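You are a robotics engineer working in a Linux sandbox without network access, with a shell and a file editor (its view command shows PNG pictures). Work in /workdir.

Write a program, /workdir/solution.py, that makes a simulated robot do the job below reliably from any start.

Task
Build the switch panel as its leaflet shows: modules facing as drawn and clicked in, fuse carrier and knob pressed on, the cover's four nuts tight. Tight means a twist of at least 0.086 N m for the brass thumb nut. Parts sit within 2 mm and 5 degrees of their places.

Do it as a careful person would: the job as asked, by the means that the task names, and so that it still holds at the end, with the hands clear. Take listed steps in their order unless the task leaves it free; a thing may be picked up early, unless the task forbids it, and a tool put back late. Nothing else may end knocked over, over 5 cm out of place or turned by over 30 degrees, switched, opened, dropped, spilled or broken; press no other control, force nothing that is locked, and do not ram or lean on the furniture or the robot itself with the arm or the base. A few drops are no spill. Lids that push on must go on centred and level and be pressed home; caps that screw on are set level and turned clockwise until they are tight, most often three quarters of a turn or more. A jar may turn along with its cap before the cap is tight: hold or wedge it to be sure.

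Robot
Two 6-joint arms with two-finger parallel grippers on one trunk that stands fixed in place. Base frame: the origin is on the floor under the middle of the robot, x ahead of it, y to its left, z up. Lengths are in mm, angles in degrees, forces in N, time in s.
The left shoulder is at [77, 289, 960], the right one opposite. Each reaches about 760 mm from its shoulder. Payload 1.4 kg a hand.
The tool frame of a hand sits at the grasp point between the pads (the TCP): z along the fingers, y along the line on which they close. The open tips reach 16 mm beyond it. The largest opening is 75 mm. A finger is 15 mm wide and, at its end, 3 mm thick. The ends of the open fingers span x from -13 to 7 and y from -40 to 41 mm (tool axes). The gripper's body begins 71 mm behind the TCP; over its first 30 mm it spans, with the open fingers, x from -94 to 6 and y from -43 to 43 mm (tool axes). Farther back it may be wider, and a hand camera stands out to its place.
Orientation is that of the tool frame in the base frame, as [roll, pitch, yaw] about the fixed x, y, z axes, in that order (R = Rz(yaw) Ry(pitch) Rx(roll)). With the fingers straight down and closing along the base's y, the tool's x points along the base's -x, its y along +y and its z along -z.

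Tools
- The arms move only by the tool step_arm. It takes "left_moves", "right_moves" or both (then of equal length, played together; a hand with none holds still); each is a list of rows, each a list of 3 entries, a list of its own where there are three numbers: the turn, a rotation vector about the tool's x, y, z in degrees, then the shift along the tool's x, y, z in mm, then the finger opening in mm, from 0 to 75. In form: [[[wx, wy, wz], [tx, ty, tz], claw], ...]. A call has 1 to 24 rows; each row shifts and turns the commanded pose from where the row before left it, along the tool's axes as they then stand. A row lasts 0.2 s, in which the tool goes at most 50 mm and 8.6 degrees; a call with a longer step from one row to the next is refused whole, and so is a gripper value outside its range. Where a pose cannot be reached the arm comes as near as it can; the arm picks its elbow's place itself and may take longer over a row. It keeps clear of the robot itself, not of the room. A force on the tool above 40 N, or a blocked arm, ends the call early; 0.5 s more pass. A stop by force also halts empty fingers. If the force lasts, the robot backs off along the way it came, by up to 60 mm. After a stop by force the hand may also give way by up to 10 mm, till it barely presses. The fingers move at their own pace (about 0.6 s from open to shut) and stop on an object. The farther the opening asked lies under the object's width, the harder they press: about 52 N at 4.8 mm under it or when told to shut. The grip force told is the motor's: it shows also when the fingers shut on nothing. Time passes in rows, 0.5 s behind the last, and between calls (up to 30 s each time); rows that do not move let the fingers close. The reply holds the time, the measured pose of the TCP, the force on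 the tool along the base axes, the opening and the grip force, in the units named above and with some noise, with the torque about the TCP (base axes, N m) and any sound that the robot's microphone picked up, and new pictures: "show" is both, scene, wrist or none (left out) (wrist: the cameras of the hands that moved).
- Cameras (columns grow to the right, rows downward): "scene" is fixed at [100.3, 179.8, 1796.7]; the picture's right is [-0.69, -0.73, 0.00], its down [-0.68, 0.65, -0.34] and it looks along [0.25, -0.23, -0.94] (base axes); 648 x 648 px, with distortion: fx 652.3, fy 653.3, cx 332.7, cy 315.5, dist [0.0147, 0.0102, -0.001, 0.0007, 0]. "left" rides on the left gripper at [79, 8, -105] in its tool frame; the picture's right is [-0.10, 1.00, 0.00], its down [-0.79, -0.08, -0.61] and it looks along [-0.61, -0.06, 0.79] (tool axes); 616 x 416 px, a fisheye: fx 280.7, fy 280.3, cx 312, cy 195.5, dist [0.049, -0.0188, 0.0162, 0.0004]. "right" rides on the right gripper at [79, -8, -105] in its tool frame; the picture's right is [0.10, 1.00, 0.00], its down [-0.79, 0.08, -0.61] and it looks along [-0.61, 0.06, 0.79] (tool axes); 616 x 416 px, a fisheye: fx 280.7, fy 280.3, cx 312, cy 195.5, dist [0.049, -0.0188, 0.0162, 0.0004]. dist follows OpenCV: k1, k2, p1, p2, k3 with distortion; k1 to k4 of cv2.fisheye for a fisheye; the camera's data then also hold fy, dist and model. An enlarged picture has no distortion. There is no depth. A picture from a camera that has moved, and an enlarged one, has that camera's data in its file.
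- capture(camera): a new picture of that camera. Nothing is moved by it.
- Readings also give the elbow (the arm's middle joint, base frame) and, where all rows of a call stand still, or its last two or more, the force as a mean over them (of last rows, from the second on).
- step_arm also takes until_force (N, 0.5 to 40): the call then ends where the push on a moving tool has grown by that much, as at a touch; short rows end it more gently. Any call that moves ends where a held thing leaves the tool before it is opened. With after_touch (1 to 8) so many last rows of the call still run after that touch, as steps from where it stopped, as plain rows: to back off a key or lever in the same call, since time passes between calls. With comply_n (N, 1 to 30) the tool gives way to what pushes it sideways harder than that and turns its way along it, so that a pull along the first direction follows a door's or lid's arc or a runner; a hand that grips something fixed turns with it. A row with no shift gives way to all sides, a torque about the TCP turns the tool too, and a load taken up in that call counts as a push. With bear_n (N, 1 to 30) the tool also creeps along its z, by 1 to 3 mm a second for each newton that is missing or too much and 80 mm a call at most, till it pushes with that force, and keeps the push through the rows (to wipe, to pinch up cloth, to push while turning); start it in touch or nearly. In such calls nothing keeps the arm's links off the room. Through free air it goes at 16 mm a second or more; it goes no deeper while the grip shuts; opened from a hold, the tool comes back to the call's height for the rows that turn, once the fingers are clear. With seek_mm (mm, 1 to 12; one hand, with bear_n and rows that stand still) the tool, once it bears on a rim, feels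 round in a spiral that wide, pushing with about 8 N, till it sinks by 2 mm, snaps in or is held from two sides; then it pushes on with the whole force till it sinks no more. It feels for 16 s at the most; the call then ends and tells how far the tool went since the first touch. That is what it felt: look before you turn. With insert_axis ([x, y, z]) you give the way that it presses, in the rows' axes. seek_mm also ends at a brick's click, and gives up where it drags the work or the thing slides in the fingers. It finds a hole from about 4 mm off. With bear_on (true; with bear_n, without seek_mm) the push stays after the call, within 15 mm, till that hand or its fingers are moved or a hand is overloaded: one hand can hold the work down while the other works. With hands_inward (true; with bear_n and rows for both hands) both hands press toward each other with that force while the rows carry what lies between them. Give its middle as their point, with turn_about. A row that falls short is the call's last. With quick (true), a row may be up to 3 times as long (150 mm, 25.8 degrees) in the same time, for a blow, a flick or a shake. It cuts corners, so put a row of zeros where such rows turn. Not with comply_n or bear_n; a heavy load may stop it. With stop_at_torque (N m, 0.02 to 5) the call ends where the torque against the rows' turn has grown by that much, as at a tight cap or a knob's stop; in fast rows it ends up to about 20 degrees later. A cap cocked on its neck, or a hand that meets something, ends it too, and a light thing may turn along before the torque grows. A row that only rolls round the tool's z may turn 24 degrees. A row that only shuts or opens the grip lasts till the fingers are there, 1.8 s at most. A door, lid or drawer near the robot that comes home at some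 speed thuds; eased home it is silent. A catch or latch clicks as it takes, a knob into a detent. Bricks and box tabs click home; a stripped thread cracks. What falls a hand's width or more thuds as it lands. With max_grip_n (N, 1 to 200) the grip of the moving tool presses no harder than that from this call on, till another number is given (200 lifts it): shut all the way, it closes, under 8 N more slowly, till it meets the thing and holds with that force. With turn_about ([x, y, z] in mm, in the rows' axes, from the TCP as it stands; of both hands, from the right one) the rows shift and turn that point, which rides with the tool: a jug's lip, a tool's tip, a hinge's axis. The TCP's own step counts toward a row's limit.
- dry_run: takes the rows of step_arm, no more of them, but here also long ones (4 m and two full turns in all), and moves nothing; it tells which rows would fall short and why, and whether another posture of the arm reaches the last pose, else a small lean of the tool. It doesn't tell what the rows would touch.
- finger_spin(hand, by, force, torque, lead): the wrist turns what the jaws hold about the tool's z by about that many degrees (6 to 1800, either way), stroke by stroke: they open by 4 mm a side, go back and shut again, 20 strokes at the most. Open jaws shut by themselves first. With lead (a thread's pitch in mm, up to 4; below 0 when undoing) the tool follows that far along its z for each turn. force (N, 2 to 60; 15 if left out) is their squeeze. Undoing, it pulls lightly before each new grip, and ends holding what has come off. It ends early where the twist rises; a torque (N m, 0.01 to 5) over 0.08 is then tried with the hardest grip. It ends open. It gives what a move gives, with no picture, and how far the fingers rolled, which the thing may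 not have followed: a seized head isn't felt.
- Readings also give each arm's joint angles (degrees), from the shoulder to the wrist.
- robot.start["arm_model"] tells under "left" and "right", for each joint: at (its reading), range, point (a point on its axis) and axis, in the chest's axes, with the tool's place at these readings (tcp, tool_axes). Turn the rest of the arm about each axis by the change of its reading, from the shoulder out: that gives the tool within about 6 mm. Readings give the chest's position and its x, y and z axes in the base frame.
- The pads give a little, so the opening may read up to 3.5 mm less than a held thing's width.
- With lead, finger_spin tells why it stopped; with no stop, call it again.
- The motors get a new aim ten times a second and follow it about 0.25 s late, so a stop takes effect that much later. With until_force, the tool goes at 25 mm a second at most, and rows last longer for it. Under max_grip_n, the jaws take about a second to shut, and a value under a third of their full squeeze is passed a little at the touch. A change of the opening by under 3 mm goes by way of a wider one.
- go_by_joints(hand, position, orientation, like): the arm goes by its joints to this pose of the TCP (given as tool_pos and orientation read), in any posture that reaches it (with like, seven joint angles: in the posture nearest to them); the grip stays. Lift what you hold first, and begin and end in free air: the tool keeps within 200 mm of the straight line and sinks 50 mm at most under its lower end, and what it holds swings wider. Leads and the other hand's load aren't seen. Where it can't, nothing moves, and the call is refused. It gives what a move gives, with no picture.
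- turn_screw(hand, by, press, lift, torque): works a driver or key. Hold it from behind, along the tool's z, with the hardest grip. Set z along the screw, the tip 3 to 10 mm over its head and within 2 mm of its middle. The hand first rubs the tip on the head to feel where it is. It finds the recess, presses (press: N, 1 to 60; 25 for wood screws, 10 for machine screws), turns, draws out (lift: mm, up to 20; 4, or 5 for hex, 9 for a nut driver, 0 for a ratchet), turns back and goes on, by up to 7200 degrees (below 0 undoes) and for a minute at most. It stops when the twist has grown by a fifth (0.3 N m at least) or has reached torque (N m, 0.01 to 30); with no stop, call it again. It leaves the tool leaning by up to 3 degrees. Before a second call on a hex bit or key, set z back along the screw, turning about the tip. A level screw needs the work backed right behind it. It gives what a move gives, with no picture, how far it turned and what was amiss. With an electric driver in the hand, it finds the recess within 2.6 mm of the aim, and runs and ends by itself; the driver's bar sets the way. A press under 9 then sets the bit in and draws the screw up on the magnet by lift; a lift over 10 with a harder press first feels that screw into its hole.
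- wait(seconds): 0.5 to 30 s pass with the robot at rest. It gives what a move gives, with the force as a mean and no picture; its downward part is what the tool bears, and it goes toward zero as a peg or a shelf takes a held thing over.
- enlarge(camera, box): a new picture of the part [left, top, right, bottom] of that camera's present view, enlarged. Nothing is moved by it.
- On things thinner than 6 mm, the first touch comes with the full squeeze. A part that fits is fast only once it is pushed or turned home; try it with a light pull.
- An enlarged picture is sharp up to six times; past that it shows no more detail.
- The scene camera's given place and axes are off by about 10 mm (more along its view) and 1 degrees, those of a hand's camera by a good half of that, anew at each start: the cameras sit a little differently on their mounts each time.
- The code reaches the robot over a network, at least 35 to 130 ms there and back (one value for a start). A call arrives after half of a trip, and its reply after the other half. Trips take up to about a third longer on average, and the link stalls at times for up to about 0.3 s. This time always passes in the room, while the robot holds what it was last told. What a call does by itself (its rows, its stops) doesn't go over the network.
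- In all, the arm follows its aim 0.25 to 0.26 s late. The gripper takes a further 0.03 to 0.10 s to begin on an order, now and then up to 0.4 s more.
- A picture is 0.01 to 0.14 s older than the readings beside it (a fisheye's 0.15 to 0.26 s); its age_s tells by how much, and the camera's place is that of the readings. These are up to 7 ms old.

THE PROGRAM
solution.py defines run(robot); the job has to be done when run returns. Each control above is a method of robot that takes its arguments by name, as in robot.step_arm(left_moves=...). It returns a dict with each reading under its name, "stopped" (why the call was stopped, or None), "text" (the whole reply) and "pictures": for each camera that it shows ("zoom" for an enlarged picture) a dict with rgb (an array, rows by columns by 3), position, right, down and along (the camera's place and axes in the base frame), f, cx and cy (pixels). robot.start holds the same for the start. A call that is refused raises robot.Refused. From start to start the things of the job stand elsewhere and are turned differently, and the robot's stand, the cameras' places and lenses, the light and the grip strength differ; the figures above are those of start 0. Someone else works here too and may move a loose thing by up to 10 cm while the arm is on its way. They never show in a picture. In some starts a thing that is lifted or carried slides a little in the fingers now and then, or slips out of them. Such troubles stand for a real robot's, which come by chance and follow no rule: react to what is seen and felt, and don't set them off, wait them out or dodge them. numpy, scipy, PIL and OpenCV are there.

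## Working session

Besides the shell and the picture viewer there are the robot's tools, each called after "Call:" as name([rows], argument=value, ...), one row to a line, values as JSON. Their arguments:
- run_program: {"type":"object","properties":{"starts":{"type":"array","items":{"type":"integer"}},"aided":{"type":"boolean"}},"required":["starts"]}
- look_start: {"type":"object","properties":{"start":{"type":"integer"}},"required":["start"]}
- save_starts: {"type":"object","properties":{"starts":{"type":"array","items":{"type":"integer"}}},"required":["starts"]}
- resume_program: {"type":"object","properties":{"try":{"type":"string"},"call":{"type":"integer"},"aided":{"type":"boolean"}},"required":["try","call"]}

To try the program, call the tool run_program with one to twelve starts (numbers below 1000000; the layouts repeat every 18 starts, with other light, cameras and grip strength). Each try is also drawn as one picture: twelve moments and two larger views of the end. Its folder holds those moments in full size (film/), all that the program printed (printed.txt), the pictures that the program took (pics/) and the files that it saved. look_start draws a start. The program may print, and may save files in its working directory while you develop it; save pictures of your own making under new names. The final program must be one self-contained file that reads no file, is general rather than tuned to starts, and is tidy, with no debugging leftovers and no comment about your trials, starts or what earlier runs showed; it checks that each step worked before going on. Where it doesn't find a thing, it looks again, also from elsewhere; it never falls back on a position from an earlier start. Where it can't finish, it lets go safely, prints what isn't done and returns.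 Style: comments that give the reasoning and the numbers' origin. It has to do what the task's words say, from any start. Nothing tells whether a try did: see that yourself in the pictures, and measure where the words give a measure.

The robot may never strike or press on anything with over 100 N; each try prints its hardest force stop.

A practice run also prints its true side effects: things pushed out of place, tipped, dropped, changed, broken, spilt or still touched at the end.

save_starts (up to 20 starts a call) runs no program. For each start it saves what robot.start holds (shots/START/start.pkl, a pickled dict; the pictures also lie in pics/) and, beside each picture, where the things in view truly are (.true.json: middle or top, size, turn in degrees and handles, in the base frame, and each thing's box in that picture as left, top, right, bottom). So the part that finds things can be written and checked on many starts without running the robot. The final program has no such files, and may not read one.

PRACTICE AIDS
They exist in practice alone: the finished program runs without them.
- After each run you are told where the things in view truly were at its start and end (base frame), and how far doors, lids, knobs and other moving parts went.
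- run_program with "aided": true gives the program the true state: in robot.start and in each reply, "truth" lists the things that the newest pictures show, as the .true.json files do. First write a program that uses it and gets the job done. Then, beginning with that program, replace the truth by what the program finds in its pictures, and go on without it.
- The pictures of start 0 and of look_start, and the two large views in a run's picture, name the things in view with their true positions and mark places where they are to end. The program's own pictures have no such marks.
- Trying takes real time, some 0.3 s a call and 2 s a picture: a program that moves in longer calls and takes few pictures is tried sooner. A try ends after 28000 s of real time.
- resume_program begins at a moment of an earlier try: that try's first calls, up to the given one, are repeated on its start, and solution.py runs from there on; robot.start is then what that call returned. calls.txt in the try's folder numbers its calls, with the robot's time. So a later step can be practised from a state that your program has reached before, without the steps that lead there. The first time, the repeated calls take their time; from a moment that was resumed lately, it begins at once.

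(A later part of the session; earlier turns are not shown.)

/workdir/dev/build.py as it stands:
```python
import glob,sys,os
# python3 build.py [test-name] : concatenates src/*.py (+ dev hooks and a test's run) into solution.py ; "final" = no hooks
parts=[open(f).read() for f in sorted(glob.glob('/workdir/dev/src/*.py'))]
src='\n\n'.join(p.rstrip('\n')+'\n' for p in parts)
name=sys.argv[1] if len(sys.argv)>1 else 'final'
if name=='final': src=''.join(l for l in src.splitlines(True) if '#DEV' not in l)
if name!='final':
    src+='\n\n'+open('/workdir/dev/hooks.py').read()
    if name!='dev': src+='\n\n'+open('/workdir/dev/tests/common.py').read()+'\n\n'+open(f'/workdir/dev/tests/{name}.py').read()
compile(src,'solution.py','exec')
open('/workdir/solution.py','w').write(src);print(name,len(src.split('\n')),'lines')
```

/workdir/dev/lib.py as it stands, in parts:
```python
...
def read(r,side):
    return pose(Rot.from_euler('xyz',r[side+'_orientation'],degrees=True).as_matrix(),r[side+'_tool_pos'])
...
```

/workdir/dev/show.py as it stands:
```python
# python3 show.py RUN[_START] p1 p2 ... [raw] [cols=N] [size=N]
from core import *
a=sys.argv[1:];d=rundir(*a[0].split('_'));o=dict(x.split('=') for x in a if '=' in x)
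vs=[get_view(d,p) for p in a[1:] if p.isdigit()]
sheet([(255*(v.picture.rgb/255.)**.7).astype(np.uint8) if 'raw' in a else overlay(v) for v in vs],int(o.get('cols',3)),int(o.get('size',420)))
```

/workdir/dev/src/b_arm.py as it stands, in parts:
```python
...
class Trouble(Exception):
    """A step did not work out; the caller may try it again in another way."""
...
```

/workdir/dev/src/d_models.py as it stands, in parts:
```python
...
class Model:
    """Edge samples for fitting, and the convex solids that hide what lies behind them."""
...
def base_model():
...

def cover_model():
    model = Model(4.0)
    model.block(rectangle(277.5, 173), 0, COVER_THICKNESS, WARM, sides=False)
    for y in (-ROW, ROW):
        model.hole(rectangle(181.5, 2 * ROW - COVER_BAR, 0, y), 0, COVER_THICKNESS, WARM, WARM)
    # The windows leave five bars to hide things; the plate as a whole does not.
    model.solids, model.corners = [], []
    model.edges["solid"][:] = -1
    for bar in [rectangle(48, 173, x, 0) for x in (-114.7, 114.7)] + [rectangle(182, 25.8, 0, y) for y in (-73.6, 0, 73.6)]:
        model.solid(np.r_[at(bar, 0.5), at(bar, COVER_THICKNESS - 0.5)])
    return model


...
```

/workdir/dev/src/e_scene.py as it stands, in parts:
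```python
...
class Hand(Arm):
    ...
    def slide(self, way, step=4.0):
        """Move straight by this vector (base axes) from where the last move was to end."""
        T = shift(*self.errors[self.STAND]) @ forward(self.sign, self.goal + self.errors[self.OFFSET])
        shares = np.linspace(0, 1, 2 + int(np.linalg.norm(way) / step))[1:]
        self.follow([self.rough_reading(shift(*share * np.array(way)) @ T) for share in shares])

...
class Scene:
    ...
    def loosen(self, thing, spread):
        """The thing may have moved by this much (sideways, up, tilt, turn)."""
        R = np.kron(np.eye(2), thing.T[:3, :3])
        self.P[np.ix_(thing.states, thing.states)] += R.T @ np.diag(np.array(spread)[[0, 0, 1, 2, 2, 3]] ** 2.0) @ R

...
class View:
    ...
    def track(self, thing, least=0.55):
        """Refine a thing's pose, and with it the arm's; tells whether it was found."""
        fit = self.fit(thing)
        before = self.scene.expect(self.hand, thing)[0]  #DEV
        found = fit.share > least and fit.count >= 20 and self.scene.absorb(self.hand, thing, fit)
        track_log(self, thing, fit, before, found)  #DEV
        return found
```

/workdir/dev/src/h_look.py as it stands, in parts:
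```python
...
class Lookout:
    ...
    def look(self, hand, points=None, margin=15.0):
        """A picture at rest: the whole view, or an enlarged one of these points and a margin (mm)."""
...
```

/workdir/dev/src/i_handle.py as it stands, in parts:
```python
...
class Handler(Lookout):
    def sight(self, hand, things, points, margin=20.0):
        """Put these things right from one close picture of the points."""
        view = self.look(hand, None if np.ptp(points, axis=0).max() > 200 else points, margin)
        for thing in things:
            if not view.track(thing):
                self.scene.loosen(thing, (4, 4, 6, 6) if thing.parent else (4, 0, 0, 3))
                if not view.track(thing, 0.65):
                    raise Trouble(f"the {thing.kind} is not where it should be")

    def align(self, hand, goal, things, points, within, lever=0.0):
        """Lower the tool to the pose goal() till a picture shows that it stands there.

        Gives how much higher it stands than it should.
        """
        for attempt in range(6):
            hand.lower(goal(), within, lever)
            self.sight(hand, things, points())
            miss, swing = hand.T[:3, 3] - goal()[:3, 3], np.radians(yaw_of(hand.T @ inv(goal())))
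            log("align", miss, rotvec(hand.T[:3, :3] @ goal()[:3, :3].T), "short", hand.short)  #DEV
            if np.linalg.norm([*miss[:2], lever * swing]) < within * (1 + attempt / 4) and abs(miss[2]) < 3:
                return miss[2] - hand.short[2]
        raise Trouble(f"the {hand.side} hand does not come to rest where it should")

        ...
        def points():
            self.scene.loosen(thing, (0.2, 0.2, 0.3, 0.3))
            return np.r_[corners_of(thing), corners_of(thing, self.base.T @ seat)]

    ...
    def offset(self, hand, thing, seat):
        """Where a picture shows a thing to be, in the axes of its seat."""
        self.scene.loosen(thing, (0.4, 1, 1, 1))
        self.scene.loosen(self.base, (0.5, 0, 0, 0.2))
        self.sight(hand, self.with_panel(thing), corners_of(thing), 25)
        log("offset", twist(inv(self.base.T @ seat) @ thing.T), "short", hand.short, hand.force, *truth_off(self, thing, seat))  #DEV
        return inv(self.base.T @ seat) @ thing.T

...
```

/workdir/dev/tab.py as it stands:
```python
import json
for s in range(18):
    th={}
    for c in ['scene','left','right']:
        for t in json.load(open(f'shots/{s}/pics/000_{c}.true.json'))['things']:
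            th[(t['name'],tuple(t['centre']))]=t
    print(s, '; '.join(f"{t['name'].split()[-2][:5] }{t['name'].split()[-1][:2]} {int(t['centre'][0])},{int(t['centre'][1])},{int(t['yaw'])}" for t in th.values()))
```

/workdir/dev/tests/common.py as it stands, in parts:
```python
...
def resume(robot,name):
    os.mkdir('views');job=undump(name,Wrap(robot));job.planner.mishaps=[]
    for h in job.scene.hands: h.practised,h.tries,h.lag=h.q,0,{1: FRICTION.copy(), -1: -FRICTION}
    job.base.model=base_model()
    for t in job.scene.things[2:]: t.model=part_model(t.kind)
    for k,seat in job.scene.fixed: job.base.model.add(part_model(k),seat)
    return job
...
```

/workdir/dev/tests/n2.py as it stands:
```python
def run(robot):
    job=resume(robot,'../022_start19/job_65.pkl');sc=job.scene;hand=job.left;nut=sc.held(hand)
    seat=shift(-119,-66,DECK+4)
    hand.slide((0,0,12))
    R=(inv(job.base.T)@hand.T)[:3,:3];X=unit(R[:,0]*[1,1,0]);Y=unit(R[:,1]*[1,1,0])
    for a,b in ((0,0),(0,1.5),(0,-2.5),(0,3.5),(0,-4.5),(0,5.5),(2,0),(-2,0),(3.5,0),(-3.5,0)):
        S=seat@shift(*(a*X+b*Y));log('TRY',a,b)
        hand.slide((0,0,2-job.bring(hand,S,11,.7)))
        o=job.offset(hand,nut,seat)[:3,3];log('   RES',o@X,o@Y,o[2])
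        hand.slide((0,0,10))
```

Call:
resume_program(try="022_start19", call=873, aided=true)

```text
start 19: the program crashed; ended at 1287 s after 6 calls; force stops 0; side effects: sb nut is still touched; picture: runs/030_start19/film.png
truly, at the start (base frame, mm): yellow switch panel base middle [431.0, 89.0, 770.0], turned -91.0 degrees; brown cover plate middle [434.0, 424.0, 754.0], turned 1.0 degrees; grey fuse base middle [582.0, -168.0, 755.0], turned -105.0 degrees; red pilot lamp module middle [306.0, -23.0, 756.0], turned 155.0 degrees; rocker switch middle [475.0, -343.0, 758.0], turned -60.0 degrees; rocker switch middle [426.0, -146.0, 758.0], turned 64.0 degrees; rocker switch middle [638.0, -177.0, 758.0], turned -180.0 degrees; rocker switch middle [608.0, -234.0, 758.0], turned -82.0 degrees; dimmer module middle [336.0, -155.0, 760.0], turned 82.0 degrees; black usb module middle [371.0, -337.0, 755.0], turned -72.0 degrees; three-pin socket module middle [312.0, -252.0, 755.0], turned 72.0 degrees; three-pin socket module middle [409.0, -215.0, 755.0], turned -52.0 degrees; three-pin socket module middle [515.0, -212.0, 755.0], turned -87.0 degrees; blue fuse carrier middle [587.0, -277.0, 751.0], turned -109.0 degrees; black dimmer knob middle [443.0, -279.0, 747.0], turned 177.0 degrees; brass thumb nut middle [275.0, 40.0, 747.0], turned -34.0 degrees
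truly, at the end (base frame, mm): yellow switch panel base middle [431.0, 89.0, 770.0], turned -91.0 degrees; brown cover plate middle [431.0, 83.0, 790.0], turned -91.0 degrees; grey fuse base middle [470.0, 160.0, 783.0], turned -91.0 degrees; red pilot lamp module middle [469.0, 138.0, 784.0], turned -91.0 degrees; rocker switch middle [469.0, 115.0, 786.0], turned -91.0 degrees; rocker switch middle [468.0, 70.0, 786.0], turned -91.0 degrees; rocker switch middle [638.0, -177.0, 758.0], turned -180.0 degrees; rocker switch middle [469.0, 93.0, 786.0], turned -91.0 degrees; dimmer module middle [467.0, 14.0, 788.0], turned -91.0 degrees; black usb module middle [396.0, 151.0, 783.0], turned -91.0 degrees; three-pin socket module middle [393.0, 16.0, 783.0], turned -91.0 degrees; three-pin socket module middle [394.0, 61.0, 783.0], turned -91.0 degrees; three-pin socket module middle [395.0, 106.0, 783.0], turned -91.0 degrees; blue fuse carrier middle [587.0, -277.0, 751.0], turned -109.0 degrees; black dimmer knob middle [443.0, -279.0, 747.0], turned 177.0 degrees; brass thumb nut middle [368.0, 204.0, 809.0], turned -80.0 degrees
Traceback (most recent call last):
  File "solution.py", line 1852, in run
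    hand.slide((0,0,2-job.bring(hand,S,11,.7)))
                      ~~~~~~~~~^^^^^^^^^^^^^^
  File "solution.py", line 1682, in bring
    return hover + self.align(hand, lambda: shift(z=hover) @ self.base.T @ seat @ inv(thing.local), self.with_panel(thing), points, within, thing.model.radius * 0.8 * bool(SYMMETRY[thing.kind]))
                   ~~~~~~~~~~^^^^^^^^^^^^^^^^^^^^^^^^^^^^^^^^^^^^^^^^^^^^^^^^^^^^^^^^^^^^^^^^^^^^^^^^^^^^^^^^^^^^^^^^^^^^^^^^^^^^^^^^^^^^^^^^^^^^^^^^^^^^^^^^^^^^^^^^^^^^^^^^^^^^^^^^^^^^^^^^^^^^^
  File "solution.py", line 1626, in align
    self.sight(hand, things, points())
    ~~~~~~~~~~^^^^^^^^^^^^^^^^^^^^^^^^
  File "solution.py", line 1617, in sight
    raise Trouble(f"the {thing.kind} is not where it should be")
<run_path>.Trouble: the base is not where it should be
```

```bash
cd /workdir/dev; ./lg 30_19 align | sed -E 's/(\.[0-9]{2})[0-9]+/\1/g; s/offset \[[^]]*\]//' | paste - - - | cut -c1-190
```

```text
0 TRY 0 0		
```

```bash
cd /workdir/dev; cat ../runs/030_start19/track.txt; grep -E "^p1[3-7] " ../runs/022_start19/track.txt | grep -v nut; python3 show.py 30_19 1 cols=1 size=600
```

```text
p1 left zoom cover 1 0.81 25 chi 2.0 [ 0.94 -2.4  -0.05 -0.27  0.1  -0.02]
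p1 left zoom base 0 0.0 0 chi -1 [0. 0. 0. 0. 0. 0.]
p1 left zoom base 0 0.67 18 chi -1 [ 2.53 -5.61 -2.74  0.09 -0.02  0.16]
p13 left wide base 1 0.86 317 chi 1.8 [ 1.07 -0.67 -1.64 -0.19 -0.45 -0.27]
p13 left wide carrier 1 0.82 66 chi 1.9 [-0.45  0.76  1.35 -0.08 -0.07 -0.04]
p14 left zoom cover 1 0.82 27 chi 0.6 [-0.94  0.3  -0.52  0.08  0.25  0.02]
p14 left zoom base 1 0.6 24 chi 1.7 [-0.48 -0.3  -0.67 -0.22 -0.1   0.01]
p15 left zoom cover 1 0.84 27 chi 0.2 [-0.38  0.22 -0.12  0.08  0.17  0.07]
p15 left zoom base 1 0.62 23 chi 0.7 [-0.06 -0.18 -0.47 -0.18 -0.11 -0.03]
p16 left zoom cover 1 0.82 28 chi 0.2 [-0.07  0.15  0.03  0.07  0.16  0.05]
p16 left zoom base 1 0.68 34 chi 1.0 [ 0.02 -0.13 -0.48 -0.22 -0.05 -0.07]
p17 left zoom cover 1 0.81 26 chi 0.2 [-0.36 -0.25 -0.19 -0.07  0.17  0.03]
p17 left zoom base 1 0.61 25 chi 0.5 [-0.06 -0.23 -0.48 -0.18  0.03 -0.05]
```

View /workdir/dev/v/a.png

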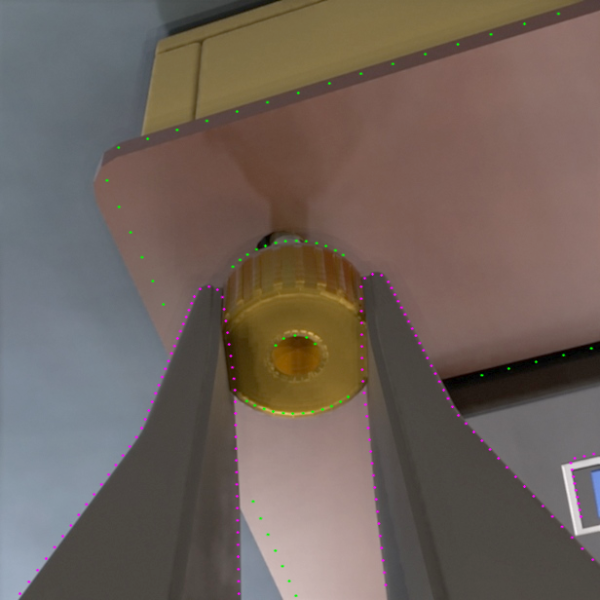

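```bash
cd /workdir/dev; python3 - <<'EOF'
s=open('src/i_handle.py').read()
old=s[s.index("    def sight(self"):s.index("    def align(self")]
new='''    def sight(self, hand, things, points, margin=20.0):
        """Put these things right from one close picture of the points."""
        covered = self.cover.parent is self.base and self.cover in things  # then little shows of the base itself
        view = self.look(hand, None if np.ptp(points, axis=0).max() > 200 else points, 45 if covered else margin)
        for thing in things:
            if not view.track(thing) and not (covered and thing is self.base):
                self.scene.loosen(thing, (4, 4, 6, 6) if thing.parent else (4, 0, 0, 3))
                if not view.track(thing, 0.65):
                    raise Trouble(f"the {thing.kind} is not where it should be")

'''
s=s.replace(old,new)
open('src/i_handle.py','w').write(s)
s=open('src/d_models.py').read()
s=s.replace("def cover_model():\n    model = Model(4.0)","def cover_model():\n    model = Model(2.5)")
open('src/d_models.py','w').write(s)
s=open('tests/common.py').read()
s=s.replace("job.base.model=base_model()","job.base.model=base_model();job.cover.model=cover_model()")
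open('tests/common.py','w').write(s)
s=open('tests/n2.py').read()
s=s.replace("    hand.slide((0,0,12))\n","    hand.slide((0,0,28));job.offset(hand,nut,seat)\n")
open('tests/n2.py','w').write(s)
EOF
python3 build.py n2
```

```text
n2 1856 lines
```

Call:
resume_program(try="022_start19", call=873, aided=true)

```text
start 19: the program ran to its end; ended at 1445 s after 110 calls; force stops 0; side effects: sb nut is still touched; picture: runs/031_start19/film.png
truly, at the start (base frame, mm): yellow switch panel base middle [431.0, 89.0, 770.0], turned -91.0 degrees; brown cover plate middle [434.0, 424.0, 754.0], turned 1.0 degrees; grey fuse base middle [582.0, -168.0, 755.0], turned -105.0 degrees; red pilot lamp module middle [306.0, -23.0, 756.0], turned 155.0 degrees; rocker switch middle [475.0, -343.0, 758.0], turned -60.0 degrees; rocker switch middle [426.0, -146.0, 758.0], turned 64.0 degrees; rocker switch middle [638.0, -177.0, 758.0], turned -180.0 degrees; rocker switch middle [608.0, -234.0, 758.0], turned -82.0 degrees; dimmer module middle [336.0, -155.0, 760.0], turned 82.0 degrees; black usb module middle [371.0, -337.0, 755.0], turned -72.0 degrees; three-pin socket module middle [312.0, -252.0, 755.0], turned 72.0 degrees; three-pin socket module middle [409.0, -215.0, 755.0], turned -52.0 degrees; three-pin socket module middle [515.0, -212.0, 755.0], turned -87.0 degrees; blue fuse carrier middle [587.0, -277.0, 751.0], turned -109.0 degrees; black dimmer knob middle [443.0, -279.0, 747.0], turned 177.0 degrees; brass thumb nut middle [275.0, 40.0, 747.0], turned -34.0 degrees
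truly, at the end (base frame, mm): yellow switch panel base middle [431.0, 89.0, 770.0], turned -91.0 degrees; brown cover plate middle [430.0, 83.0, 790.0], turned -91.0 degrees; grey fuse base middle [469.0, 161.0, 783.0], turned -91.0 degrees; red pilot lamp module middle [468.0, 138.0, 784.0], turned -91.0 degrees; rocker switch middle [468.0, 116.0, 786.0], turned -91.0 degrees; rocker switch middle [468.0, 71.0, 786.0], turned -90.0 degrees; rocker switch middle [638.0, -177.0, 758.0], turned -180.0 degrees; rocker switch middle [468.0, 93.0, 786.0], turned -91.0 degrees; dimmer module middle [467.0, 14.0, 788.0], turned -91.0 degrees; black usb module middle [395.0, 151.0, 783.0], turned -91.0 degrees; three-pin socket module middle [393.0, 16.0, 783.0], turned -91.0 degrees; three-pin socket module middle [393.0, 61.0, 783.0], turned -91.0 degrees; three-pin socket module middle [394.0, 106.0, 783.0], turned -91.0 degrees; blue fuse carrier middle [587.0, -277.0, 751.0], turned -109.0 degrees; black dimmer knob middle [443.0, -279.0, 747.0], turned 177.0 degrees; brass thumb nut middle [370.0, 204.0, 812.0], turned -85.0 degrees
```

```bash
cd /workdir/dev; ./lg 31_19 align | tail -n +2 | sed -E 's/(\.[0-9]{2})[0-9]+/\1/g; s/offset \[[^]]*\]//' | paste - - - | cut -c1-190; head -12 ../runs/031_start19/track.txt;  python3 show.py 31_19 1 3 cols=2 size=600
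```

```text
1 TRY 0 0	5  short [-0.16 -0.52 1.16] [0.3 0.1 3.5] T [-0.9 0. ] yaw 10 tilt 0 foot 57.0	5 RES 0.16 -0.19 4.05
5 TRY 0 1.5	8  short [0.64 -0.18 5.73] [-0.8 -0.7 7.9] T [-2.9 1. ] yaw 9 tilt 3 foot 60.0	8 RES -0.82 1.38 7.63
8 TRY 0 -2.5	10  short [-0.42 1.29 1.15] [0.1 1.1 4.3] T [-0.9 0. ] yaw 8 tilt 0 foot 57.0	10 RES 0.07 -0.03 4.36
10 TRY 0 3.5	13  short [0.12 -0.8 5.62] [-0.1 -0.2 5.8] T [-2.9 -0. ] yaw 7 tilt 2 foot 61.0	13 RES -0.08 2.12 7.49
13 TRY 0 -4.5	15  short [0.36 -0.52 5.12] [-0.2 -1. 4.2] T [4.1 0.1] yaw 7 tilt 3 foot 60.0	15 RES -0.35 -4.96 7.46
15 TRY 0 5.5	17  short [-0.28 -0.34 5.46] [-0.3 -0.8 5.7] T [-6.8 -1.1] yaw 7 tilt 3 foot 61.0	17 RES 0.26 5.28 7.42
17 TRY 2 0	19  short [-0.13 0.81 5.18] [-1.2 -1.2 4.2] T [-1.8 -2. ] yaw 7 tilt 3 foot 60.0	19 RES 2.02 0.70 7.11
19 TRY -2 0	21  short [0.25 -0.19 4.96] [-0.7 -0.9 4.5] T [-0.9 2. ] yaw 6 tilt 3 foot 60.0	21 RES -2.30 -0.07 7.10
21 TRY 3.5 0	23  short [-0.48 0.08 4.75] [-1.7 -0.2 4.3] T [-1.8 -4. ] yaw 6 tilt 3 foot 60.0	23 RES 4.15 0.23 6.92
23 TRY -3.5 0	27  short [0.02 0.22 4.62] [-1.7 -1.1 4.4] T [-1.9 3. ] yaw 6 tilt 3 foot 60.0	27 RES -3.40 0.10 6.81
p1 left zoom cover 1 0.78 87 chi 3.8 [-0.07 -0.04  0.28 -0.73  0.32  0.05]
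p1 left zoom base 1 0.86 313 chi 20.9 [ 1.22  0.54  1.35  0.47 -0.05  0.  ]
p1 left zoom nut 1 0.97 29 chi 11.6 [ 2.17 -0.79 -2.32 -0.81  0.07  0.23]
p2 left zoom cover 0 0.53 64 chi -1 [ 1.2  -1.93 -0.7  -0.32  0.05  0.08]
p2 left zoom cover 1 0.83 81 chi 2.6 [ 3.52 -3.28 -5.85 -0.99  0.5  -0.15]
p2 left zoom base 1 0.8 166 chi 2.1 [-0.03  1.09  0.49  0.3   0.27  0.56]
p2 left zoom nut 1 0.97 28 chi 9.2 [ 0.68 -0.19 -0.14 -1.51 -3.67  0.41]
p3 left zoom cover 1 0.75 81 chi 1.4 [-2.2  -0.39 -0.65 -0.62  1.52 -0.34]
p3 left zoom base 1 0.9 192 chi 1.3 [ 0.94  0.33 -0.3   0.27  0.06  0.06]
p3 left zoom nut 1 0.97 28 chi 1.9 [ 0.47 -0.16 -0.34 -0.77 -1.38  0.6 ]
p4 left zoom cover 1 0.77 84 chi 0.1 [ 0.42  0.24  1.17  0.62 -0.89  0.29]
p4 left zoom base 1 0.92 195 chi 0.6 [ 0.3   0.15 -0.23  0.29  0.11  0.02]
```

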